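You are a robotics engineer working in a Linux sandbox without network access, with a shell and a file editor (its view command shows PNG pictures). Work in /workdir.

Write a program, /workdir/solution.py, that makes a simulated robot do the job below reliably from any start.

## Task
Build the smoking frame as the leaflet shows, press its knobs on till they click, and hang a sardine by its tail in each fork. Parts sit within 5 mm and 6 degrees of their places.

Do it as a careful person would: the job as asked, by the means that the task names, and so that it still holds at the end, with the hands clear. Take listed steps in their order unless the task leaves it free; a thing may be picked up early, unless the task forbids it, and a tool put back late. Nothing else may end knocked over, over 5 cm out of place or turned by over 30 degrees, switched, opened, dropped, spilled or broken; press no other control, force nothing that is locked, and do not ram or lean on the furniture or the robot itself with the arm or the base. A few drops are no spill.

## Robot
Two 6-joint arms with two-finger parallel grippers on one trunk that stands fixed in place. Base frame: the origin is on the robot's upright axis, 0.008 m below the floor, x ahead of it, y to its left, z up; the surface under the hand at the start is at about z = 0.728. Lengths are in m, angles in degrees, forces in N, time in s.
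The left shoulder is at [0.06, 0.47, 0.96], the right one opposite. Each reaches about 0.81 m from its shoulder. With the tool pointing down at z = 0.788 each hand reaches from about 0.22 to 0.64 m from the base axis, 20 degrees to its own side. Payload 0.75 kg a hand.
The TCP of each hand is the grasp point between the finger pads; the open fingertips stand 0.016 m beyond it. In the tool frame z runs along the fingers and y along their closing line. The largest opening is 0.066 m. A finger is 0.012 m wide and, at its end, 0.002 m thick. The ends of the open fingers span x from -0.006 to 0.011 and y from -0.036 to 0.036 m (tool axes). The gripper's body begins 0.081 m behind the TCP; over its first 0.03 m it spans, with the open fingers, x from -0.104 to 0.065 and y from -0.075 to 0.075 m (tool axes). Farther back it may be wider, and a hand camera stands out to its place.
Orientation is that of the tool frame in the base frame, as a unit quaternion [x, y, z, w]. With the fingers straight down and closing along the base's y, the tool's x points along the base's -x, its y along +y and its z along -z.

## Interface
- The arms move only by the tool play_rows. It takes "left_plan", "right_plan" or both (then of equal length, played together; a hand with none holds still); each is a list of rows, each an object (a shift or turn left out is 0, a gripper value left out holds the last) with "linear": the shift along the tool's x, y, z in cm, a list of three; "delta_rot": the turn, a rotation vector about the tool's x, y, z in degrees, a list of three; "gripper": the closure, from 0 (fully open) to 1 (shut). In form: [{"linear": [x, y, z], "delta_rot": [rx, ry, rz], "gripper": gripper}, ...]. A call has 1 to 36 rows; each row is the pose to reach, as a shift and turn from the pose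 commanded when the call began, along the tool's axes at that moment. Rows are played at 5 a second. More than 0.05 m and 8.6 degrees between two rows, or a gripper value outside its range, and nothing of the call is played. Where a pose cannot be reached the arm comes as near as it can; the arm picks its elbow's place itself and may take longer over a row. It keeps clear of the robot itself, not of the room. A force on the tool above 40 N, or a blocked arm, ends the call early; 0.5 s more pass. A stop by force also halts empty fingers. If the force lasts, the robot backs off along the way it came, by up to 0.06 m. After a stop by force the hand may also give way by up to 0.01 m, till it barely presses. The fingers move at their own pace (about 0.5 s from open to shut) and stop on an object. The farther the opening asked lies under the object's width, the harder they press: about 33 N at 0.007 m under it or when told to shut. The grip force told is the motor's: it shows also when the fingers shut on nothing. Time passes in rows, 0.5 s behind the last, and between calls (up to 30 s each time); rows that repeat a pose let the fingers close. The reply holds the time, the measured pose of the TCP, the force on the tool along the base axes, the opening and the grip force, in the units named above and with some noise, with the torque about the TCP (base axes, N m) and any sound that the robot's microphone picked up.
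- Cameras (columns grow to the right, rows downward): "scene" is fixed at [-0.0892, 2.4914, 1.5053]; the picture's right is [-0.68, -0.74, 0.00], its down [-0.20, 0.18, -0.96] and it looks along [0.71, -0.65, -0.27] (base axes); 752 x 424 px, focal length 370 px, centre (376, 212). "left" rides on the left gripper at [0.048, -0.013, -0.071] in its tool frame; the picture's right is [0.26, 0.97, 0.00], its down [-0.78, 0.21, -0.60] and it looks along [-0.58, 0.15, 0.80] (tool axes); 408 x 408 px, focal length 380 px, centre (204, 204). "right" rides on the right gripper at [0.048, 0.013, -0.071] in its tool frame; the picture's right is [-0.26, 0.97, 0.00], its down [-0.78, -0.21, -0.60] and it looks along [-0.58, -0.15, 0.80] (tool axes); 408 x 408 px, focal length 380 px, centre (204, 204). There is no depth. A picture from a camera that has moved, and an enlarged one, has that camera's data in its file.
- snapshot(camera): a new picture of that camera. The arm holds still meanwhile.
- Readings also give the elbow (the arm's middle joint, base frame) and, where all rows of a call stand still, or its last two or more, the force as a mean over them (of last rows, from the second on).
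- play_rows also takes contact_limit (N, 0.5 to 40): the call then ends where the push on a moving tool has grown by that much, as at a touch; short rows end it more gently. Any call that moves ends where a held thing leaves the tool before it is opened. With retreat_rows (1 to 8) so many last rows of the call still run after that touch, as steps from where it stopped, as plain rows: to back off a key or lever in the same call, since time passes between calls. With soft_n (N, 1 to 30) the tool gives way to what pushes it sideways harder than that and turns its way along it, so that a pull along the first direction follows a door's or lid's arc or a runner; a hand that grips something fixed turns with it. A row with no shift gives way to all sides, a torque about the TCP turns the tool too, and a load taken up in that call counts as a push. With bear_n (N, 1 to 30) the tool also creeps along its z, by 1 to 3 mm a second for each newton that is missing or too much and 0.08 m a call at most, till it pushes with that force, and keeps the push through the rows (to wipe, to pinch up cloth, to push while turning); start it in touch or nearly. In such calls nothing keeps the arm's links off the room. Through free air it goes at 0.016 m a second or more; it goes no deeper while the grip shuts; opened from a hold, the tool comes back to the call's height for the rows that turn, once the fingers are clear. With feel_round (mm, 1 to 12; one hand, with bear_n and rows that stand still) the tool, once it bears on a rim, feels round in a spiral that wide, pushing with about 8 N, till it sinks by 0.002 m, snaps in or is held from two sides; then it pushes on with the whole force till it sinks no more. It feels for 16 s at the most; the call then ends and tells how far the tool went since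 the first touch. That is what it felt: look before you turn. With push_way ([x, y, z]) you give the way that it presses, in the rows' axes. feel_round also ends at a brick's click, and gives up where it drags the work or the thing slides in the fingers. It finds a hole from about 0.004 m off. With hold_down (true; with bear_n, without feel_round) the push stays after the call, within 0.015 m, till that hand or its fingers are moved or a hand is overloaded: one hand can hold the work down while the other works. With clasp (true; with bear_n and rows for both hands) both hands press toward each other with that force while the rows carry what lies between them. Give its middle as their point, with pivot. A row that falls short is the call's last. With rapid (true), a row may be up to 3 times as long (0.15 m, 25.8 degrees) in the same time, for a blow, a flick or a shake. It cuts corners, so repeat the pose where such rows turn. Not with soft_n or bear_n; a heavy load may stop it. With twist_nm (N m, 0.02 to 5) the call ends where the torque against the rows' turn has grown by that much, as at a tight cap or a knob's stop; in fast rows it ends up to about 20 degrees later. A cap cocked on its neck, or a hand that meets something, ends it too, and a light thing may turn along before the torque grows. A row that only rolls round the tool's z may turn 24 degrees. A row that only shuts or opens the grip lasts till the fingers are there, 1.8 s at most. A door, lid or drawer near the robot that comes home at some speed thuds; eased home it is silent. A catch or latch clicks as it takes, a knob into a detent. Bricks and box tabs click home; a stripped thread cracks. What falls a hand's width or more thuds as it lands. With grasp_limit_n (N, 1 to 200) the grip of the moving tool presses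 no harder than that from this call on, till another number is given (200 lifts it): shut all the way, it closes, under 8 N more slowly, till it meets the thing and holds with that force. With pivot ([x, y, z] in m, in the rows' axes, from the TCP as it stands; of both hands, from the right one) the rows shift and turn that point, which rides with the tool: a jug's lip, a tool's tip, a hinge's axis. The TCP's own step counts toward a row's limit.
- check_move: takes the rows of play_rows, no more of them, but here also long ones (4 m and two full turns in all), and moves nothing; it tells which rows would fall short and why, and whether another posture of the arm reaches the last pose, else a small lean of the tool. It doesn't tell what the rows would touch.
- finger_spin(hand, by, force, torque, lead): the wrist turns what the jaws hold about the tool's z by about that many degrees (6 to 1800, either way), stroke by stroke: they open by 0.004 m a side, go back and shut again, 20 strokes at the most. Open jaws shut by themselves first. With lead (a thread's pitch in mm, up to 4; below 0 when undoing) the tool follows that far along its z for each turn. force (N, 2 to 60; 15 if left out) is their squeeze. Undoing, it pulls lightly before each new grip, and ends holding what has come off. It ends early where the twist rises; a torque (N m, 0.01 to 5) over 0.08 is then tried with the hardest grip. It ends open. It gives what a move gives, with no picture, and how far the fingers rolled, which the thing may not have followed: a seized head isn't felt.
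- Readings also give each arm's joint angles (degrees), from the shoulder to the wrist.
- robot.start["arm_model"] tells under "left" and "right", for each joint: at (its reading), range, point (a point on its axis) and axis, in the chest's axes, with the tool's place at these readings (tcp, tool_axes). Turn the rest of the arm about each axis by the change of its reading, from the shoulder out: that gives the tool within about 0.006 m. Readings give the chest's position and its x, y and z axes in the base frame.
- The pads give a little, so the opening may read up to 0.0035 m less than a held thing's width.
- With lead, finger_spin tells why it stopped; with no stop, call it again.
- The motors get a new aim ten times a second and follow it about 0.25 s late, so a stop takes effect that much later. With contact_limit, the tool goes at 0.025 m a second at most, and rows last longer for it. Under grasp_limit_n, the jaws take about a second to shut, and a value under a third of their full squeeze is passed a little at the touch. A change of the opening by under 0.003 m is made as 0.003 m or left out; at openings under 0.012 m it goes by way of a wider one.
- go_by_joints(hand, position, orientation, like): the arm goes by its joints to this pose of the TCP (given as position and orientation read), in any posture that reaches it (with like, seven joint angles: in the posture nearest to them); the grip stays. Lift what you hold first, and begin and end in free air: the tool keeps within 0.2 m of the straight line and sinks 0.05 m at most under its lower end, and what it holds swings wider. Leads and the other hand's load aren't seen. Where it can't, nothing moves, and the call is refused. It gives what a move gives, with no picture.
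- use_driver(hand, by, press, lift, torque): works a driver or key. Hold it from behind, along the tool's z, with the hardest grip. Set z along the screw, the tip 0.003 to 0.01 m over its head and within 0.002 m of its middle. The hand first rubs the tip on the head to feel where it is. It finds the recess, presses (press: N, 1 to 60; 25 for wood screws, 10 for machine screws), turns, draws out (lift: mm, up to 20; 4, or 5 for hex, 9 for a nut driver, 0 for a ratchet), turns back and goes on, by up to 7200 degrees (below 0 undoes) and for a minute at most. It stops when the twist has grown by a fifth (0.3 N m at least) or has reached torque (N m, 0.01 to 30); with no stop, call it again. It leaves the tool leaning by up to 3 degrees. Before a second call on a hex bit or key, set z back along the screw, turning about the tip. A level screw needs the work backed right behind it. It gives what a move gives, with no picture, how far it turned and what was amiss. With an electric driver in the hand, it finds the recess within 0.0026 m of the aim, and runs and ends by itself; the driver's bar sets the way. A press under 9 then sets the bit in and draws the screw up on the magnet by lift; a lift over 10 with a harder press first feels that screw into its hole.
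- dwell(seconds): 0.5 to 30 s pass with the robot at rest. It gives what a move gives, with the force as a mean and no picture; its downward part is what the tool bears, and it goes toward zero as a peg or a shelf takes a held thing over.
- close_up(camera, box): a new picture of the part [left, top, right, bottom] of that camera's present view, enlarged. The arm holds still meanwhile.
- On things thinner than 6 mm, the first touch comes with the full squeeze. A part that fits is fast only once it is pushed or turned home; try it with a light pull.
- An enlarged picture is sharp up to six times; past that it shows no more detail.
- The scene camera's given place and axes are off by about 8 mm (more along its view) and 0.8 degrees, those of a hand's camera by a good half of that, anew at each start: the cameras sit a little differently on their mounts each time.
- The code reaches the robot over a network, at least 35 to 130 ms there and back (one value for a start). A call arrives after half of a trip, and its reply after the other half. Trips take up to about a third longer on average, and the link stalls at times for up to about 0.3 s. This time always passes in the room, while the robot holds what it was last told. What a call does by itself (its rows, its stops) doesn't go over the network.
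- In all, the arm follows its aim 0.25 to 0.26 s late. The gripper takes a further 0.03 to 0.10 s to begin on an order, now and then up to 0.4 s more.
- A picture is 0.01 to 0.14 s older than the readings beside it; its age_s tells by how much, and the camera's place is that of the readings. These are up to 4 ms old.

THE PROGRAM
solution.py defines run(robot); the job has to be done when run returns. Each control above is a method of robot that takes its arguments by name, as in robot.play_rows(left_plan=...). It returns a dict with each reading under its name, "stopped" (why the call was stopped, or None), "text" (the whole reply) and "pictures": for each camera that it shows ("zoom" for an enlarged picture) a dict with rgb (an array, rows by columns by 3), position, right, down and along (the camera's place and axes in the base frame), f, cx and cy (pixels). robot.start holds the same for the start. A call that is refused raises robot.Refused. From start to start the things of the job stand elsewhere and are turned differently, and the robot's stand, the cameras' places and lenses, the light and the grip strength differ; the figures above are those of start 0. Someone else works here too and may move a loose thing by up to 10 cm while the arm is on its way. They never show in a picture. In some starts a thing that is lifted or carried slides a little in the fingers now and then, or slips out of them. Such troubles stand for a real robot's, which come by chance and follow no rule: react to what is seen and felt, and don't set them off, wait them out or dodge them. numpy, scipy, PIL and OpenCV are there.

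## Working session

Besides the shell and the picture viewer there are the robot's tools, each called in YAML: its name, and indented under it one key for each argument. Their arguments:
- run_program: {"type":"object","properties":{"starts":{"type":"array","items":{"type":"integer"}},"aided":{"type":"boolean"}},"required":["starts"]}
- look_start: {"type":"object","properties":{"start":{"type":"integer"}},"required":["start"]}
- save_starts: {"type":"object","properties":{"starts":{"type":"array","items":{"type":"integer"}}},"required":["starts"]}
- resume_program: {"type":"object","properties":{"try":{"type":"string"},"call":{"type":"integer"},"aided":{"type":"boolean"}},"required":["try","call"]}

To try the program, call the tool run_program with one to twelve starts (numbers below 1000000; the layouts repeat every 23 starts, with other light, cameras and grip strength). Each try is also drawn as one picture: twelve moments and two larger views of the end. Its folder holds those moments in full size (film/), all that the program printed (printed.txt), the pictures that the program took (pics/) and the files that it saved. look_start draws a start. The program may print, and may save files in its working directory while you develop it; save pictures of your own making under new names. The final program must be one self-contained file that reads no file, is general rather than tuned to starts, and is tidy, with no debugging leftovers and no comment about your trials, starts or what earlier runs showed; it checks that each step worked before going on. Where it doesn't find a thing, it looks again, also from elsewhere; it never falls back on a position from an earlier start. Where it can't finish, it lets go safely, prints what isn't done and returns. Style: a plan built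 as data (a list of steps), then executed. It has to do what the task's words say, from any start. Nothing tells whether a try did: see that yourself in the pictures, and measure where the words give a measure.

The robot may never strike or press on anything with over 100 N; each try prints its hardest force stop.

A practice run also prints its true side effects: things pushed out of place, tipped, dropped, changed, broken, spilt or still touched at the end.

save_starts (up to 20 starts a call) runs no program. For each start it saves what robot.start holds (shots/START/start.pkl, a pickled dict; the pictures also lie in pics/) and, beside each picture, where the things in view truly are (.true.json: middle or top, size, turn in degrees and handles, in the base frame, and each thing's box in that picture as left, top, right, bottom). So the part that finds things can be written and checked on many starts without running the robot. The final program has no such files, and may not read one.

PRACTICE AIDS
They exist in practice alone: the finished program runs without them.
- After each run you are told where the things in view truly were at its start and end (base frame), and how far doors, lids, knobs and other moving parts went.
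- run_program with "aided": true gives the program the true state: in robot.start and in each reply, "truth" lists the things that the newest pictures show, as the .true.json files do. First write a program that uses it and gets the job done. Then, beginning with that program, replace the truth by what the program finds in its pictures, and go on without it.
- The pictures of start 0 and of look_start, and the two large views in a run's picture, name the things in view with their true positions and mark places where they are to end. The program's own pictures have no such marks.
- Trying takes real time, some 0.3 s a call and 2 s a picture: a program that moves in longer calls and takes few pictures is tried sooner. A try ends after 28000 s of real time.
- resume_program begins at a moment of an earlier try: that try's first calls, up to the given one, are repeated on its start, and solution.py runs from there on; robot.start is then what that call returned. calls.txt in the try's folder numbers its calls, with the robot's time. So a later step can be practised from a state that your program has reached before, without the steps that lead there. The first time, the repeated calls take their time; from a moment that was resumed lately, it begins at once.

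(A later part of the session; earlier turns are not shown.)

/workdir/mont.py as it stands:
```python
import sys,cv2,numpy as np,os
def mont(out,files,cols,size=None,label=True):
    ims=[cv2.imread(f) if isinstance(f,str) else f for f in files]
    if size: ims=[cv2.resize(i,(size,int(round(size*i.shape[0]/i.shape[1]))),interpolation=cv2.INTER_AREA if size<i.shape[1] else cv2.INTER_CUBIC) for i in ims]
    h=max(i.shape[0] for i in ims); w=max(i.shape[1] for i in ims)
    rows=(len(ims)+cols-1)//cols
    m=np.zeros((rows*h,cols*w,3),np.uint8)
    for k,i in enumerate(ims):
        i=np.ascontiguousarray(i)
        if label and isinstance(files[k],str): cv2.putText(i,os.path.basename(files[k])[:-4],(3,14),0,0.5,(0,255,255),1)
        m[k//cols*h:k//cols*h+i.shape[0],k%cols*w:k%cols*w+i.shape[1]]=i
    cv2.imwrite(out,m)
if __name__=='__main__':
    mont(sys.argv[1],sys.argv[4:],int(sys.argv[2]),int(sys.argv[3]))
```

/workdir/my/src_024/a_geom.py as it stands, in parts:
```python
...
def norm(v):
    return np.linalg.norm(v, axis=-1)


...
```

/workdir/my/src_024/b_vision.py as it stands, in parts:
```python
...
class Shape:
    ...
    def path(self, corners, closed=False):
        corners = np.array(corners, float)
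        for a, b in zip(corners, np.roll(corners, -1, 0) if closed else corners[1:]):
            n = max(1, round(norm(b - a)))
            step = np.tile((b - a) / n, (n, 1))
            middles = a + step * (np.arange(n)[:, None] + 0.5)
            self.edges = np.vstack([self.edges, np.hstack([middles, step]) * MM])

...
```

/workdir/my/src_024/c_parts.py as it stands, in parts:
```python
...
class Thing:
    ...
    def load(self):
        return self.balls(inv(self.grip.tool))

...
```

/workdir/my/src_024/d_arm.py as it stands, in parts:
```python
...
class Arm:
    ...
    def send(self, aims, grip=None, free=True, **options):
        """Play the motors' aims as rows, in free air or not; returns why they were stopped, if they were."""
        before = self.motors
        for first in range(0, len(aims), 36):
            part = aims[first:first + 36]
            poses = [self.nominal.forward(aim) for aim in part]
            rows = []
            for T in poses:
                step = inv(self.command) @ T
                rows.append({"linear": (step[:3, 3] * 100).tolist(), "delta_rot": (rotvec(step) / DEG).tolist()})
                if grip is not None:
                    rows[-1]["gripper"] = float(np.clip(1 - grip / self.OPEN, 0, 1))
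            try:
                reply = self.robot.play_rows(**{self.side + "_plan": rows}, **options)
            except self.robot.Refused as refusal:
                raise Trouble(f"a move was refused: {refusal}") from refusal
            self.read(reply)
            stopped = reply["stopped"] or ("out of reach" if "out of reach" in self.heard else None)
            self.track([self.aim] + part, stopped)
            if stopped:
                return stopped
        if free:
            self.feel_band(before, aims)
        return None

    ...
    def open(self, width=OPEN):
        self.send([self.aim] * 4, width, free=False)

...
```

```bash
cd /workdir && cat exp/harness.py exp/calls.py off.py exp/t44.py; grep -h "bear\|   rest" runs/024_*/out.txt | head -60
```

```text
import pickle, time, traceback
class Logger:
    def __init__(self, robot):
        self._r=robot; self.start=robot.start; self.Refused=robot.Refused; self.n=0; self.tag=None; self.imgs={}
        self.log=[dict(n=0,name='start',kw={},reply=self._strip(robot.start),tag=None)]
    def _strip(self,r):
        for c,p in r.get('pictures',{}).items(): self.imgs[(self.n,c)]=cv2.imencode('.jpg',np.ascontiguousarray(p['rgb'][...,::-1]),[cv2.IMWRITE_JPEG_QUALITY,96,cv2.IMWRITE_JPEG_SAMPLING_FACTOR,cv2.IMWRITE_JPEG_SAMPLING_FACTOR_444])[1].tobytes()
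        d=dict(r); d['pictures']={c:{k:v for k,v in p.items() if k!='rgb'} for c,p in r.get('pictures',{}).items()}
        return d
    def note(self,**kw): self.log.append(dict(n=self.n,name='note',kw=kw,reply=None,tag=None))
    def __getattr__(self,name):
        f=getattr(self._r,name)
        def g(**kw):
            self.n+=1
            try: r=f(**kw)
            except self.Refused as e:
                self.log.append(dict(n=self.n,name=name,kw=kw,reply=None,refused=str(e),tag=self.tag)); raise
            self.log.append(dict(n=self.n,name=name,kw=kw,reply=self._strip(r),tag=self.tag)); return r
        return g
    def save(self): pickle.dump(self.log,open('log.pkl','wb')); pickle.dump(self.imgs,open('imgs.pkl','wb'))
_run=run
def run(robot):
    import sys
    L=Logger(robot);out=sys.stdout;sys.stdout=open('out.txt','w',buffering=1);err=None
    np.set_printoptions(precision=4,suppress=True,linewidth=200)
    try: _run(L)
    except Exception: err=traceback.format_exc();print(err)
    finally: sys.stdout.close();sys.stdout=out;L.save()
    if err: print(err[-600:])
import sys; sys.path.insert(0,'/workdir')
from dev import *
log,_=load(sys.argv[1]);a,b=int(sys.argv[2]),int(sys.argv[3])
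import re
KN=re.compile(r'^(time_s|(left|right)[_ ](position|orientation|wrist_force|mean force|ft_torque|width|grip_force|joint angles|elbow|joints allow)|chest|head)')
for e in log:
    if a<=e['n']<=b and e['name']!='note':
        r=e['reply'];kw=e['kw'];s=kw.get('hand') or kw.get('camera') or ('left' if 'left_plan' in kw else 'right')
        if r is None: print(e['n'],e['name'],s,'REFUSED',e['refused']);continue
        if s+'_position' not in r: print(e['n'],e['name'],s);continue
        print(e['n'],e['name'][:4],s[0],len(kw.get(s+'_plan',[])),r['time_s'],r[s+'_position'],np.delete(r[s+'_joint angles'],2).tolist(),r[s+'_wrist_force'],r[s+'_width'],np.delete(np.round(kw['like']),2).tolist() if 'like' in kw else '',[l for l in r['text'].split('\n') if not KN.match(l)] or '')
"""offline: loads the sources and a run"""
import glob,time
from dev import *
for f in sorted(glob.glob('/workdir/src/[a-y]_*.py')): exec(compile(open(f).read(),f,'exec'))
class Fake:
    def __init__(s,log,pics):
        s.start=dict(log[0]['reply']); s.start['pictures']={p['cam']:dict(p,rgb=rgb(p)) for p in pics if p['n']==0}
    def note(s,**kw): pass
def notes(log,key): return [e['kw'] for e in log if e['name']=='note' and key in e['kw']]
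def truths(log,upto=None):
    out=[]
    for e in log:
        if upto is not None and e['n']>upto: break
        r=e['reply']
        if r and r.get('truth'):
            t=r['truth']; t=t if isinstance(t,list) else [x for v in t.values() for x in v]
            for x in t:
                out=[o for o in out if not(o['name']==x['name'] and np.linalg.norm(np.subtract(o['centre'],x['centre']))<0.015)]+[x]
    return out
def setup(run,cls=None,cal=True):
    log,pics=load(run); L=(cls or Lookout)(Fake(log,pics))
    n=notes(log,'errors')
    if n and cal:
        for a in L.arms:
            e=n[-1]['errors'][a.side]; a.learn(e if len(e)==24 else np.r_[e[:16],e[20:]] if len(e)==28 else np.r_[e,e[14],np.zeros(8)]); a.seen_mount=a.mount()
        L.room.table=n[-1]['base'][2,3]
    out=[]
    for p in pics:
        if p['cam']=='scene': continue
        a=L.arms[p['cam']=='right']; a.read(p['read']); P=a.develop(dict(p,rgb=rgb(p))); P.n=p['n']; P.zoom=p['zoom']; P.truth=p['truth']; out.append(P)
    return L,log,out
import sys; sys.path.insert(0,'/workdir')
from off import *
for d in sorted(glob.glob('runs/02[2-4]*')):
    log=pickle.load(open(d+'/log.pkl','rb'));o=[];rel=[];bar=None;last=None
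    for e in log:
        r=e['reply']
        if e['name']=='note' and e['kw'].get('fit')=='sardine' and e['kw']['pose'] is not None and e['kw']['pose'][2,0]>.9:
            k=e['kw'];B=[T for n,T in k['things'] if n=='fork bar'][0];L=inv(B)@k['pose'];n=apply(L,(NECK*MM,0,0))/MM
            if n[1]>-40: rel.append(f"{e['n']}:{n[0]:.0f},{n[2]:.1f},y{wrap(math.atan2(L[1,1],L[0,1]),math.pi)/DEG:.0f}")
        if r and 'heard' in r['text']:
            s='left' if 'left_plan' in e['kw'] else 'right'
            o.append(f"{e['n']}{e['name'][0]}:{re.search('heard: (.*)',r['text'])[1]}({r[s+'_wrist_force'][2]:.0f})")
    print(d[5:],*o);print('    ',*rel) if '024' in d else 0
   bear [ -0.  -0. -14.] [ 4.8 -1.4  6.2] [0.5609 0.2557 0.9726] 0.0265
   rest [ 1.5 -0.2 -1.6] [0.5629 0.2548 0.9747]
   bear [ -0.  -0. -20.] [ 4.9 -3.  10.6] [0.5601 0.2558 0.9724] 0.0265
   rest [ 0.6 -0.3 -2.5] [0.562  0.2553 0.9756]
   bear [ -0.  -0. -26.] [ 7.4 -3.4 15.5] [0.5594 0.2566 0.9722] 0.0265
   rest [-0.3  0.2 -3.4] [0.5626 0.2556 0.9746]
   bear [ -0.  -0. -32.] [11.6 -6.3 22. ] [0.559  0.2568 0.9711] 0.0265
   rest [ -2.5  -0.6 -11.4] [0.5599 0.2565 0.9717]
   bear [ -0.  -0. -14.] [ 5.6  2.5 15.1] [ 0.5619 -0.1256  0.9714] 0.0265
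   rest [0.9 0.2 1.1] [ 0.5637 -0.1242  0.9727]
   bear [ -0.  -0. -20.] [ 1.1  0.6 21. ] [ 0.5604 -0.1259  0.9705] 0.0265
   rest [2.7 1.6 1.6] [ 0.5638 -0.1236  0.9707]
   bear [ -0.  -0. -14.] [ 4.2 -3.1 14.2] [0.4816 0.2084 0.9723] 0.0264
   rest [-2.2  1.6 -0.2] [0.482  0.2079 0.973 ]
   bear [ -0.  -0. -20.] [ 0.3  0.8 16.2] [0.4807 0.2086 0.972 ] 0.0264
   rest [ 1.8 -0.2  0.5] [0.483  0.2071 0.973 ]
   bear [ -0.  -0. -26.] [ 3.2 -2.  20.3] [0.4799 0.2089 0.9712] 0.0264
   rest [-1.2  1.  -2.2] [0.4807 0.2084 0.9714]
   bear [ -0.  -0. -14.] [ 0.6 -0.1  8.3] [ 0.5197 -0.1694  0.9736] 0.0264
   rest [-1.3 -1.5 -1.3] [ 0.5209 -0.1685  0.974 ]
   bear [ -0.  -0. -20.] [ 0.5  0.  14.6] [ 0.5186 -0.1696  0.973 ] 0.0264
   rest [-1.4 -1.8 -1.6] [ 0.5208 -0.1686  0.9738]
   bear [ -0.  -0. -26.] [ 6.3  3.8 21. ] [ 0.5186 -0.1697  0.9724] 0.0264
   rest [ 2.6  1.3 -2.7] [ 0.5207 -0.1684  0.9725]
   bear [ -0.  -0. -14.] [ 0.7  0.6 13.3] [0.4971 0.2042 0.9734] 0.0263
   rest [ 0.2 -0.7  2. ] [0.4989 0.2037 0.9738]
   bear [ -0.  -0. -20.] [ 1.6 -1.4 19.5] [0.4967 0.2041 0.973 ] 0.0263
   rest [-1.9  1.4  2.7] [0.4987 0.2038 0.9739]
   bear [ -0.  -0. -26.] [ 1.4 -0.9 22. ] [0.4957 0.2047 0.972 ] 0.0263
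   rest [-1.1  0.1  0. ] [0.4976 0.2034 0.9723]
   bear [ -0.  -0. -14.] [ 1.2  0.3 13.7] [ 0.554  -0.1734  0.9739] 0.0265
   rest [1.5 0.1 0.5] [ 0.5563 -0.1721  0.9746]
   bear [ -0.  -0. -20.] [ 1.4 -0.1 18.6] [ 0.5524 -0.1741  0.973 ] 0.0265
   rest [-2.  -1.3 -1.4] [ 0.5545 -0.1722  0.9728]
   bear [ -0.  -0. -14.] [1.2 0.9 1. ] [ 0.4269 -0.1566  0.9704] 0.0262
   rest [ 0.2  0.4 -2.2] [ 0.4267 -0.1568  0.9705]
   bear [ -0.  -0. -20.] [-1.5 -1.3  7.3] [ 0.4264 -0.1569  0.9696] 0.0262
   rest [ 1.7  1.2 -2.3] [ 0.427  -0.1566  0.9709]
   bear [ -0.  -0. -26.] [ 3.6  2.3 16.5] [ 0.4269 -0.1562  0.969 ] 0.0262
   rest [-0.1  0.  -2.7] [ 0.427  -0.1565  0.9719]
   bear [ -0.  -0. -32.] [-0.3 -0.2 17.9] [ 0.4265 -0.1567  0.9682] 0.0262
   rest [ -2.2  -1.3 -10.4] [ 0.4261 -0.157   0.9685]
   bear [ -0.  -0. -14.] [ 5.1 -3.1  3.9] [0.504  0.2174 0.9717] 0.0262
   rest [-1.3  1.  -3.1] [0.5062 0.2159 0.9762]
   bear [ -0.  -0. -20.] [ 2.6 -1.8  9.6] [0.5041 0.2174 0.9715] 0.0262
   rest [ 1.3 -1.5 -2.1] [0.5052 0.2164 0.9741]
   bear [ -0.  -0. -26.] [ 7.9 -5.3 16. ] [0.503  0.2176 0.9708] 0.0262
   rest [-0.9  0.8 -3.3] [0.505  0.2163 0.9724]
   bear [ -0.  -0. -32.] [ 2.3 -1.8 18.7] [0.5005 0.2183 0.9701] 0.0262
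   rest [-1.7  0.8 -9.2] [0.5033 0.2168 0.9704]
   bear [ -0.  -0. -14.] [ 2.3 -1.2  7.4] [0.4883 0.1005 0.9691] 0.0265
   rest [ 1.8 -2.3 -1.8] [0.4899 0.0991 0.9721]
   bear [ -0.  -0. -20.] [-0.1  1.2 11.1] [0.4868 0.1021 0.9691] 0.0265
   rest [-0.6 -0.5 -3.7] [0.4888 0.1001 0.9705]
   bear [ -0.  -0. -26.] [ 3.4 -3.3 16.9] [0.4868 0.1022 0.9686] 0.0265
   rest [-1.3  0.7 -2.5] [0.4898 0.0995 0.9733]
   bear [ -0.  -0. -32.] [ 0.6 -0.8 18.4] [0.4862 0.1027 0.9678] 0.0265
   rest [-2.6  2.5 -6.2] [0.4886 0.1005 0.9682]
   bear [ -0.  -0. -14.] [-2.7 -2.5 12. ] [ 0.5263 -0.2747  0.9659] 0.0265
   rest [-2.9 -1.3  0.5] [ 0.5274 -0.2742  0.9669]
```

```bash
cd /workdir && cat > exp/t50.py <<'E'
import sys; sys.path.insert(0,'/workdir')
from off import *
KN=re.compile(r'^(time_s|(left|right)[_ ](position|orientation|wrist_force|mean force|ft_torque|width|grip_force|joint angles|elbow|joints allow)|chest|head)')
for d in sorted(glob.glob('runs/02[34]*')):
    log=[e for e in pickle.load(open(d+'/log.pkl','rb')) if e['name']!='note']
    print(d)
    for e,f,g in zip(log,log[1:],log[2:]):
        if e['name']!='play_rows' or not e['reply']: continue
        s='left' if 'left_plan' in e['kw'] else 'right';rows=e['kw'][s+'_plan']
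        if len(rows)==8 and f['name']=='play_rows' and len(f['kw'].get(s+'_plan',[]))==6 and abs(norm(rows[0]['linear'])/max(norm(rows[-1]['linear']),1e-6)-.2)<.02 and norm(rows[-1]['linear'])>3.8:
            x=lambda e:[l[:150] for l in e['reply']['text'].split('\n') if not KN.match(l)]
            print(' ',e['n'],round(norm(rows[-1]['linear']),1),round(norm(rows[-1]['delta_rot']),1),e['reply'][s+'_wrist_force'],x(e),'| back',round(norm(f['kw'][s+'_plan'][-1]['linear']),1),f['reply'][s+'_wrist_force'],x(f),np.round(np.subtract(g['reply'][s+'_position'],f['reply'][s+'_position'])*1000,1))
E
python3 exp/t50.py
```

```text
runs/023_start1
runs/023_start13
  407 4.6 7.4 [1.8, -1.2, 19.2] ['heard: snap'] | back 4.6 [-0.6, 0.1, -1.9] [] [1.2 0.  0.2]
runs/023_start19
runs/023_start2
  363 5.1 7.8 [5.4, 3.6, 12.2] [] | back 5.1 [0.5, -0.3, -2.1] [] [-4.6 -3.2 -3.4]
  365 6.6 10.1 [5.3, 5.8, 19.1] [] | back 6.6 [0.4, 0.9, -1.6] [] [-7.5 -3.4 -4.8]
  367 8.1 12.5 [5.4, 5.6, 24.9] ['heard: snap'] | back 8.1 [0.1, -0.5, -8.4] [] [1.7 1.5 4.3]
runs/023_start37
runs/023_start7
  351 4.8 7.5 [3.1, -3.0, 15.4] [] | back 4.8 [-1.1, 0.5, -3.3] [] [-3.5  1.8 -2.1]
  353 5.9 9.2 [3.8, -3.9, 19.5] [] | back 5.9 [0.1, 1.0, -2.6] [] [-3.5  1.7 -3.9]
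  355 6.7 10.4 [3.5, -3.8, 21.7] ['heard: snap'] | back 6.7 [4.4, -2.2, -3.9] [] [0.5 0.2 2.6]
runs/024_start1
  375 4.7 7.4 [7.4, -3.4, 15.5] [] | back 4.7 [-0.3, 0.2, -3.4] [] [-3.7  1.2 -3.5]
  377 5.8 9.1 [11.6, -6.3, 22.0] ['heard: snap'] | back 5.8 [-2.5, -0.6, -11.4] [] [ 2.7 -1.1  5.3]
  421 4.9 7.5 [1.1, 0.6, 21.0] ['heard: snap'] | back 4.9 [2.7, 1.6, 1.6] [] [-0.2  0.4  0. ]
runs/024_start13
  432 4.2 6.9 [3.2, -2.0, 20.3] ['heard: snap'] | back 4.2 [-1.2, 1.0, -2.2] [] [ 0.5 -0.3  0.2]
  477 4.6 7.3 [6.3, 3.8, 21.0] ['heard: snap'] | back 4.6 [2.6, 1.3, -2.7] [] [-0.1  1.1  0.3]
runs/024_start18
runs/024_start49
  421 4.4 7.1 [1.4, -0.9, 22.0] ['heard: snap'] | back 4.4 [-1.1, 0.1, 0.0] [] [0.3 0.3 0. ]
  453 4.5 7.5 [1.4, -0.1, 18.6] ['heard: snap'] | back 4.5 [-2.0, -1.3, -1.4] [] [0.4 0.4 0.7]
runs/024_start5
  401 4.1 5.5 [-0.3, -0.2, 17.9] ['heard: snap'] | back 4.1 [-2.2, -1.3, -10.4] [] [0.8 0.5 2.4]
  445 4.4 7.1 [7.9, -5.3, 16.0] [] | back 4.4 [-0.9, 0.8, -3.3] [] [-4.4  2.1 -2.5]
  447 5.4 8.8 [2.3, -1.8, 18.7] ['heard: snap'] | back 5.4 [-1.7, 0.8, -9.2] [] [ 2.3 -1.5  3.6]
runs/024_start7
  356 4.8 7.4 [3.4, -3.3, 16.9] [] | back 4.8 [-1.3, 0.7, -2.5] [] [-3.8  3.1 -5.5]
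  358 6.0 9.2 [0.6, -0.8, 18.4] ['heard: snap'] | back 6.0 [-2.6, 2.5, -6.2] [] [ 1.3 -1.8  3.5]
runs/024_start9
  420 4.8 6.9 [4.2, -2.2, 15.7] [] | back 4.8 [-0.4, 1.1, 0.0] [] [-2.9  3.  -2.6]
  422 6.8 9.8 [8.7, -6.2, 22.3] ['heard: snap'] | back 6.8 [1.1, 0.5, -0.9] [] [ 0.2 -0.2  0.5]
  464 4.3 7.0 [5.8, 3.0, 14.9] [] | back 4.3 [0.4, 0.5, -2.8] [] [-3.  -1.  -3.3]
  466 5.3 8.6 [7.0, 4.2, 19.2] [] | back 5.3 [1.0, 1.1, -2.2] [] [-4.2 -2.  -4.1]
  468 6.0 9.8 [11.5, 6.2, 23.8] ['heard: snap, pop'] | back 6.0 [-2.1, -0.6, -3.4] ['heard: pop'] [1.5 0.5 1.4]
```

```bash
cd /workdir && cat exp/t43.py exp/t42.py exp/top.py dev.py; timeout 500 python3 exp/t43.py | cut -c1-200 | head -70
```

```text
exec(open('/workdir/exp/t31.py').read().split("if __name__")[0])
import collections
cnt=collections.Counter((s%23,round(BS[s][0,3]/.02),round(BS[s][1,3]/.02)) for s in BS if BS[s] is not None)
rows=[]
for s in UNIQ:
    B=BS[s];o=[]
    for n,T in LAY[s%23]:
        if n!='sardine': continue
        t=Thing(SARDINE,B@T);sh=min((vec(.06,y,0) for y in(.47,-.47)),key=lambda p:norm((t.middle-p)[:2]))
        r=[norm((t.point(x,0,0)-sh)[:2]) for x in(-75,-20,60)];d=t.middle-sh
        if r[1]>.6: o.append((min(r),f'{r[0]:.3f}/{r[1]:.3f}/{r[2]:.3f} a{wrap(yaw_of(t.pose)-math.atan2(d[1],d[0]),math.pi)/DEG:+3.0f} z{(t.pose[2,3]-B[2,3])/MM:.0f}'))
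    if o: rows.append((max(o)[0],s,cnt[(s%23,round(B[0,3]/.02),round(B[1,3]/.02))],' | '.join(x[1].replace('0.','.') for x in sorted(o,reverse=True)[:3])))
tot=sum(cnt.values());c=0
for r,s,n,o in sorted(rows,reverse=True): c+=n;print(f'{s:2d} L{s%23:<2d} n{n} {100*c/tot:.0f}%',o)
print(tot,len(UNIQ))
"""per stand: things that can't be picked even alone; handles feasible"""
exec(open('/workdir/exp/t31.py').read().split("if __name__")[0])
def chk(s):
    L,F,P=world(s);R=L.room;out=[];allt=list(R.things)
    for t in allt:
        if not t.kind.grips: continue
        R.things=[o for o in allt if o is t or o.kind is not t.kind or o.middle[0]>t.middle[0]]
        if any(P.picks(a,t) for a in R.arms): continue
        a=min(R.arms,key=lambda a:norm(a.kin.shoulder-t.middle));g=R.gauge(without=[t]);d=t.middle-a.kin.shoulder
        H=[t.pose@h.tool for h in t.kind.handles]
        n0=sum(1 for T in H if T[2,2]<-.4 and a.kin.solutions(T));n=sum(1 for T,h in zip(H,t.kind.handles) if T[2,2]<-.4 and P.rate(a,[T@BACK_OFF,T],h.opening,g))
        out.append(f'{t.kind.name[:4]} {norm(d[:2]):.2f}/{wrap(yaw_of(t.pose)-math.atan2(d[1],d[0]))/DEG:.0f} {n0},{n},{"ok" if P.draw_nearer([t]) else "NO"}')
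    return f'{s}: '+' | '.join(out) if out else ''
if __name__=='__main__':
    import multiprocessing as mp
    with mp.Pool(2) as p:
        for r in p.imap(chk,[int(a) for a in sys.argv[1:]] or sorted(UNIQ,key=lambda s:(s%23,s))):
            if r: print(r,flush=True)
exec(open('/workdir/exp/t31.py').read().split("def one")[0])
def top(things,title,S=330,k=260):
    im=np.full((S-60,S+130,3),255,np.uint8);px=lambda p:(int((S+130)/2-p[1]*k),int(S-60-(p[0])*k))
    for y in(.47,-.47):
        cv2.circle(im,px((.06,y)),4,(0,0,0),-1);cv2.circle(im,px((.06,y)),int(.66*k),(200,200,200),1)
    cv2.line(im,px((.18,-1)),px((.18,1)),(0,0,0))
    for t in things:
        for lo,hi in t.kind.boxes:
            P=apply(t.pose,np.array(list(itertools.product(*zip(lo,hi))))*MM)
            c={BASE:(0,0,255),SARDINE:(255,0,0),TROUGH:(0,150,0),BAR:(200,0,200),LEAFLET:(0,180,180)}.get(t.kind,(80,80,80))
            cv2.polylines(im,[cv2.convexHull(np.array([px(p) for p in P]))],True,c,1)
    cv2.putText(im,title,(3,14),0,.5,(0,0,0),1);return im
if __name__=='__main__':
    ims=[top([Thing(KN[n],BS[s]@T) for n,T in LAY[s%23]],f'{s} L{s%23}') for s in map(int,sys.argv[1:])]
    while len(ims)%3: ims.append(ims[0]*0+255)
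    cv2.imwrite('my/b.png',np.vstack([np.hstack(ims[i:i+3]) for i in range(0,len(ims),3)]))
import pickle,glob,json,os,sys
import numpy as np,cv2
np.set_printoptions(precision=3,suppress=True,linewidth=220)
from mont import mont
def load(run):
    run=glob.glob(f'/workdir/runs/{run}*')[0] if not os.path.isdir(f'/workdir/runs/{run}') else f'/workdir/runs/{run}'
    log=pickle.load(open(run+'/log.pkl','rb'))
    last=None;pics=[];imgs=pickle.load(open(run+'/imgs.pkl','rb'))
    for e in log:
        r=e['reply']
        if r is None: continue
        if 'left_position' in r: last=e
        for c,p in r['pictures'].items():
            cam=e['kw'].get('camera',c)
            pics.append(dict(p,jpg=imgs[(e['n'],c)],cam=cam,n=e['n'],read=last['reply'],tag=last['tag'],truth=r.get('truth'),zoom=c=='zoom'))
    return log,pics
def bgr(p): return cv2.imdecode(np.frombuffer(p['jpg'],np.uint8),1)
def rgb(p): return np.ascontiguousarray(bgr(p)[...,::-1])
def campose(p):
    T=np.eye(4);R=np.column_stack([p['right'],p['down'],p['along']]);u,_,v=np.linalg.svd(R);T[:3,:3]=u@v;T[:3,3]=p['position'];return T
def proj(p,T,X):
    c=(np.asarray(X)-T[:3,3])@T[:3,:3];return c[...,:2]/c[...,2:]*p['f']+[p['cx']-0.5,p['cy']-0.5]
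def draw(im,sights,x,scale=2,col=None):
    im=cv2.resize(np.ascontiguousarray(im),None,fx=scale,fy=scale,interpolation=cv2.INTER_CUBIC)
    for s in sights:
        s.measure(x,4);sup=s.support(x)
        for a,g in zip(s.at,sup):
            u,v=np.round((a+0.5)*scale-0.5).astype(int);im[v:v+2,u:u+2]=col or ((0,255,255) if g>0.4 else (0,0,255))
    return im
26 L3  n1 1% .787/.826/.887 a-42 z8 | .686/.705/.739 a+66 z18 | .605/.631/.676 a+58 z18
80 L11 n1 2% .813/.799/.785 a+78 z12 | .755/.732/.704 a+68 z18 | .690/.669/.645 a+71 z18
18 L18 n3 6% .723/.719/.720 a-89 z12 | .563/.609/.678 a-31 z19
59 L13 n1 7% .719/.734/.762 a-70 z11 | .709/.678/.638 a-59 z18 | .731/.690/.635 a+45 z11
57 L11 n1 8% .818/.771/.705 a+34 z12 | .617/.620/.633 a-83 z18
16 L16 n2 11% .698/.710/.735 a+73 z16 | .614/.607/.607 a+88 z19
15 L15 n3 14% .726/.711/.695 a-77 z9
17 L17 n1 16% .689/.718/.766 a-55 z13 | .653/.631/.607 a+70 z19 | .688/.650/.599 a+49 z19
10 L10 n1 17% .791/.747/.685 a+39 z13 | .747/.719/.684 a-62 z19 | .689/.661/.626 a-63 z19
 3 L3  n1 18% .680/.684/.698 a-82 z8 | .621/.613/.609 a-85 z18
65 L19 n1 19% .679/.698/.732 a-66 z8 | .715/.686/.650 a+62 z18
47 L1  n1 20% .739/.711/.675 a-62 z18 | .718/.688/.652 a-61 z18 | .637/.692/.772 a +3 z13
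44 L21 n1 22% .670/.706/.764 a-45 z12 | .667/.619/.551 a+30 z19
 0 L0  n1 23% .801/.747/.669 a-12 z13 | .625/.604/.583 a+72 z19
 9 L9  n4 28% .695/.680/.667 a-78 z18 | .712/.671/.615 a+44 z13 | .629/.616/.605 a-80 z18
51 L5  n1 29% .665/.663/.668 a+88 z18
75 L6  n1 30% .659/.714/.794 a -1 z13 | .718/.681/.631 a-50 z19 | .669/.631/.580 a-49 z19
48 L2  n1 31% .657/.673/.703 a+69 z13
73 L4  n1 33% .672/.662/.655 a+83 z19 | .615/.622/.641 a+78 z11
66 L20 n1 34% .654/.650/.651 a-89 z9 | .640/.672/.724 a+51 z9
20 L20 n2 36% .649/.688/.748 a+42 z9 | .645/.649/.664 a+81 z9
49 L3  n2 39% .650/.648/.655 a-87 z8
39 L16 n1 40% .644/.660/.691 a+69 z16
 6 L6  n3 43% .642/.693/.768 a-21 z13
35 L12 n1 45% .642/.637/.640 a-90 z18 | .746/.701/.637 a+36 z8
33 L10 n3 48% .755/.705/.634 a+27 z13 | .629/.608/.587 a-73 z19
28 L5  n1 49% .631/.634/.647 a+82 z18
 2 L2  n1 51% .627/.635/.655 a+77 z13
25 L2  n2 53% .612/.607/.608 a-89 z13
 4 L4  n3 57% .622/.612/.606 a+84 z19
22 L22 n1 58% .641/.620/.597 a-72 z19
40 L17 n3 61% .593/.636/.703 a-35 z13
21 L21 n2 64% .579/.629/.702 a-24 z12
12 L12 n2 66% .683/.640/.579 a+40 z8
23 L0  n3 70% .632/.607/.578 a-67 z19 | .703/.650/.574 a+17 z13
45 L22 n2 72% .575/.608/.661 a+50 z19
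14 L14 n1 73% .573/.622/.695 a+25 z14
11 L11 n1 75% .675/.626/.558 a+31 z12
19 L19 n2 77% .645/.603/.546 a+43 z18
13 L13 n2 80% .665/.613/.536 a+17 z11
83 48
```

```bash
cd /workdir && cat > exp/t51.py <<'E'
import sys; sys.path.insert(0,'/workdir')
from off import *
KN=re.compile(r'^(time_s|(left|right)[_ ](position|orientation|wrist_force|mean force|ft_torque|width|grip_force|joint angles|elbow|joints allow)|chest|head|heard)')
for d in sorted(glob.glob('runs/'+sys.argv[1]+'*')):
    log=[e for e in pickle.load(open(d+'/log.pkl','rb')) if e['name']!='note']
    bends=[];o=[]
    for e in log:
        r=e['reply'];kw=e['kw']
        if e['name'] not in('play_rows','go_by_joints'): continue
        s=kw.get('hand') or ('left' if 'left_plan' in kw else 'right')
        if not r: o.append(f"  {e['n']} {e['name'][:4]} REF {e['refused'][:130]} {np.round(kw.get('like',[]))}");continue
        bends.append(round(r[s+'_joint angles'][3]-11.3))
        x=[l[:200] for l in r['text'].split('\n') if not KN.match(l)]
        if x: o.append(f"  {e['n']} {e['name'][:4]} {np.delete(r[s+'_joint angles'],2).round().astype(int)} {x}")
    print(d,sorted(bends)[:8],len(o));print(*o[:int(sys.argv[2])],sep='\n') if o else 0
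E
python3 exp/t51.py 024 5 | cut -c1-330
```

```text
runs/024_start1 [31, 32, 32, 33, 33, 33, 34, 34] 0
runs/024_start13 [17, 30, 30, 33, 34, 34, 34, 34] 1
  251 play [  8 -19  29   6  89 -14] ['left hand out of reach, approached as far as the arm can: row 29 (row 29: the arm is stretched; short by 0.016 m and 2.0 degrees)']
runs/024_start18 [31, 33, 36, 37, 40, 41, 42, 42] 0
runs/024_start49 [30, 31, 31, 31, 31, 32, 32, 32] 14
  716 play REF row 1 steps farther than a row can; nothing moved []
  717 play REF row 1 steps farther than a row can; nothing moved []
  718 play REF row 1 steps farther than a row can; nothing moved []
  719 play REF row 1 steps farther than a row can; nothing moved []
  720 play REF row 1 steps farther than a row can; nothing moved []
runs/024_start5 [30, 35, 36, 38, 38, 38, 38, 39] 0
runs/024_start7 [31, 32, 32, 32, 33, 33, 34, 35] 0
runs/024_start9 [31, 31, 31, 32, 33, 34, 34, 34] 0
```

```bash
cd /workdir && grep -H "haul\|slid" runs/024_*/out.txt | sed 's/runs.024_start//; s/.out.txt//; s/  */ /g' | cut -c1-140 | head -70
```

```text
13: slide left post 15.7 [-7. 0. 57.] [ 27. 43. 107. -15. -31. 9.] call 291
13: haul [-5. 1.8 -0.4] [ 0.11 -2.62 3.45 0.51 0.25 -0.08] [11.3 -5.5 -6.7] 0.0112
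13: haul [-1.5 1.6 -1.3] [ 0.07 -2.75 4.78 0.64 0.14 -0.07] [12.1 -6.3 -5.7] 0.0112
13: haul [ 0.6 2. -1.4] [-0.13 -2.29 4.7 -0.09 0.19 0.04] [10.3 -7.2 -5.7] 0.0112
13: haul [ 0.7 2.6 -2. ] [-0.18 -1.37 4.83 0.86 0.1 -0.08] [11.2 -7.8 -0.8] 0.0112
13: haul [ 0. 3.9 -2. ] [-0.36 -1.01 5.77 1.16 0.02 -0.08] [11.4 -8.2 -4.9] 0.0112
13: haul [ 0.8 4.4 -2.3] [-0.57 -0.99 5.95 1.74 0.34 -0.13] [11.1 -9.1 -4. ] 0.0112
13: haul [ 0.5 4.3 -2.4] [-0.88 -0.5 6.55 1.46 0.4 -0.08] [ 11. -11.3 -5. ] 0.0112
13: haul [ 0.3 3.3 -2.3] [-1.02 0.56 7.02 1.76 0.24 -0.07] [ 10.9 -13.2 -4.1] 0.0112
13: haul [-0.5 2. -2.4] [-1.11 1.23 7.29 1.85 0.32 -0.05] [ 11. -12.7 -2.9] 0.0112
13: haul [ 0.5 1.2 -2.4] [-1.34 2.31 7.07 0.87 0.41 0.03] [ 11.2 -12.6 -1.7] 0.0112
13: haul [ 0.4 1.4 -2.3] [-1.5 3.48 6.92 0.43 0.39 0.09] [ 6.4 -10.2 2. ] 0.0112
13: slid [0.4758 0.017 0.7136] -82.53115505400297
13: slide right post 5.4 [-6. -2. 57.] [ 24. 41. 112. -41. -39. 18.] call 757
13: haul [-6.8 0.8 -0.5] [ 0.21 -2. 3.42 -0.19 -0. -0.03] [12.9 6.2 -0.7] 0.0112
13: haul [-4.7 3.8 -0.6] [ 0.58 -2.45 4.56 -0.08 -0. -0.08] [12.5 5.5 0. ] 0.0112
13: haul [-4.5 5.4 -1.1] [ 1.03 -2.12 4.71 -0.13 0.01 -0.1 ] [11.9 3.4 0.8] 0.0112
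13: haul [-4.4 6.9 -1.2] [ 1.59 -1.29 4.21 -0.09 0. -0.12] [12.5 1.7 -0.6] 0.0112
13: haul [-7. 7.6 -1.3] [ 2.19 -0.51 4.72 -0.49 -0.24 -0.09] [13.8 -0.1 -0.1] 0.0112
13: haul [-4.1 8. -1.3] [ 2.64 0.52 3. -1.9 -0.06 0.02] [12.2 -5.5 0. ] 0.0112
13: haul [-4. 8. -1.4] [ 3.11 1.67 1.3 -3.16 0.06 0.12] [ 9.9 -7.3 0.5] 0.0112
13: slid [0.4569 0.0125 0.7132] -94.28377901767688
49: slide left post 21.9 [-7. 0. 57.] [ 29. 42. 110. -0. -32. 0.] call 306
49: haul [-5.3 -1.3 -0.3] [ 0.29 -1.79 2.69 0.59 0.05 -0.04] [ 9.9 -5.4 -6.4] 0.0112
49: haul [-3.5 -3.4 -1.5] [ 0.54 -1.69 3.29 0.25 0.09 -0.03] [11.4 -4.3 -4.8] 0.0112
49: haul [-4. -4.2 -1.8] [ 0.88 -1.49 3.75 0.08 0.17 -0.01] [11.4 -3.4 -4.1] 0.0112
49: haul [-4.3 -5.4 -2.1] [ 1.3 -0.89 3.91 -0.08 0.23 -0.03] [10.9 -2.6 -0.5] 0.0112
49: haul [-4.3 -5.7 -2.3] [ 1.87 -0.13 3.64 0.85 0.33 -0.1 ] [13.2 -0.7 0.2] 0.0112
49: haul [-3.7 -5.3 -2.2] [ 2.11 0.8 3.86 -0.72 0.33 0.04] [11.5 -0.3 -0.3] 0.0112
49: haul [-5.4 -5.8 -1.6] [ 2.67 0.81 4.25 -0.33 0.48 0.01] [13.7 1.6 0.8] 0.0112
49: haul [-3.6 -5.4 -1.7] [ 2.93 1.2 4.27 -1.47 0.67 0.07] [12.2 5.3 2.2] 0.0112
49: haul [-3.2 -5.4 -1.7] [ 3.27 2.03 4.01 -2.09 0.73 0.09] [13.2 6.5 0.8] 0.0112
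49: slid [0.506 0.0093 0.7141] -78.24334501751011
49: slide right post 9.8 [-6. -2. 57.] [ 29. 43. 108. -13. -33. 6.] call 694
49: haul [-6.4 0.9 -0.1] [ 0.25 -2.13 3.62 0.29 -0.07 -0.02] [12.3 5.9 -5.4] 0.0112
49: haul [-3.6 4.2 -0.3] [ 0.56 -2.63 4.01 0.01 0.08 -0. ] [12.5 4.7 -5.5] 0.0112
49: haul [-3.8 6.6 -0.2] [ 1.05 -2.85 3.51 -0.04 0.36 -0. ] [12.1 3.7 -5.1] 0.0112
49: haul [-5.5 8. -0.2] [ 1.62 -2.59 3.81 -0.41 0.2 0.01] [12.9 1.6 -6.2] 0.0112
49: haul [-6.3 9.3 0.1] [ 2.31 -2.65 4.02 -0.75 0.14 0.04] [13.5 -1.5 -5.1] 0.0112
49: haul [-4.4 10.1 0.5] [ 2.99 -2.28 2.85 -0.94 0.22 -0. ] [12.8 -3.8 -4.2] 0.0112
49: haul [-5.8 10. 0.6] [ 3.79 -2.12 2.54 -0.73 0.12 -0.04] [13.8 -7.7 -4.6] 0.0112
49: haul [-4.9 10. 0.6] [ 4.35 -1.75 1.9 -2.04 0.07 0.03] [ 12.7 -10.8 -2.4] 0.0112
49: haul [-4. 9.6 0.7] [ 4.91 -1.41 0.81 -2.91 0.12 0.03] [ 9.7 -15.1 0.6] 0.0112
49: slid [0.4733 0.0068 0.715 ] -94.20347719845117
9: slide right post 44.7 [-6. 2. 57.] [ 29. 51. 86. 74. -35. -49.] call 288
9: haul [-5.7 0.7 -1.2] [ 0.24 -1.86 3.79 0.09 -0.18 0.03] [12.3 5.3 -3.5] 0.0113
9: haul [-1.8 2.7 -1.5] [ 0.46 -1.42 3.49 0.86 -0.22 -0.01] [14.2 4.6 -4.7] 0.0113
9: haul [-2.7 3.6 -1.6] [ 0.67 -1.75 4.84 0.47 -0.05 0.05] [13.1 3.1 -3.3] 0.0113
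9: haul [-2.7 4.4 -1.5] [ 1.04 -1. 4.43 1.16 -0.22 0.04] [12.8 3. -3.6] 0.0113
9: haul [-1.2 5.1 -1.5] [ 1.26 -0.61 4.18 1.06 0.03 0.03] [14.4 2.8 -3.2] 0.0113
9: haul [-2.4 5. -1.6] [ 1.58 -0.23 4.25 1.2 0.1 0.02] [13.9 1.4 0. ] 0.0113
9: haul [-2.4 4.9 -1.1] [ 1.91 -0.02 4.48 1.22 0.15 0.04] [14.1 0.2 -0.6] 0.0113
9: haul [-1.3 4.2 -0.6] [2.16 0.32 4.03 1.4 0.22 0.01] [13. -0.9 0.4] 0.0113
9: haul [-1.4 3.3 -0.5] [2.4 0.72 3.94 1.32 0.16 0.05] [12.9 -0.8 0.1] 0.0113
9: haul [ 0.1 2. -0.1] [2.46 0.7 3.81 1.13 0.32 0.02] [12.8 -3. -0.6] 0.0113
9: haul [-0.2 0.7 0.5] [2.51 0.52 3.54 1.39 0.29 0.02] [14.3 -0.8 0. ] 0.0113
9: haul [-0.5 -1. 0.5] [ 2.49 -0.01 4.49 1.15 0.25 0.05] [13.4 -2.3 -1.1] 0.0113
9: haul [ 2.3 -3.5 0.5] [2.22 0.35 3.5 1.38 0.15 0.01] [12.6 0. 0.2] 0.0113
9: haul [ 3.3 -3.4 0.6] [ 1.89 0.68 2.43 1.38 0.14 -0.04] [ 9.6 -2.7 0.1] 0.0113
9: haul [ 3.4 -3.4 0.5] [ 1.55 1.1 1.5 1.16 0.13 -0.04] [ 9.1 -2.2 0.7] 0.0113
9: slid [ 0.5633 -0.0835 0.716 ] -109.8296974463387
```

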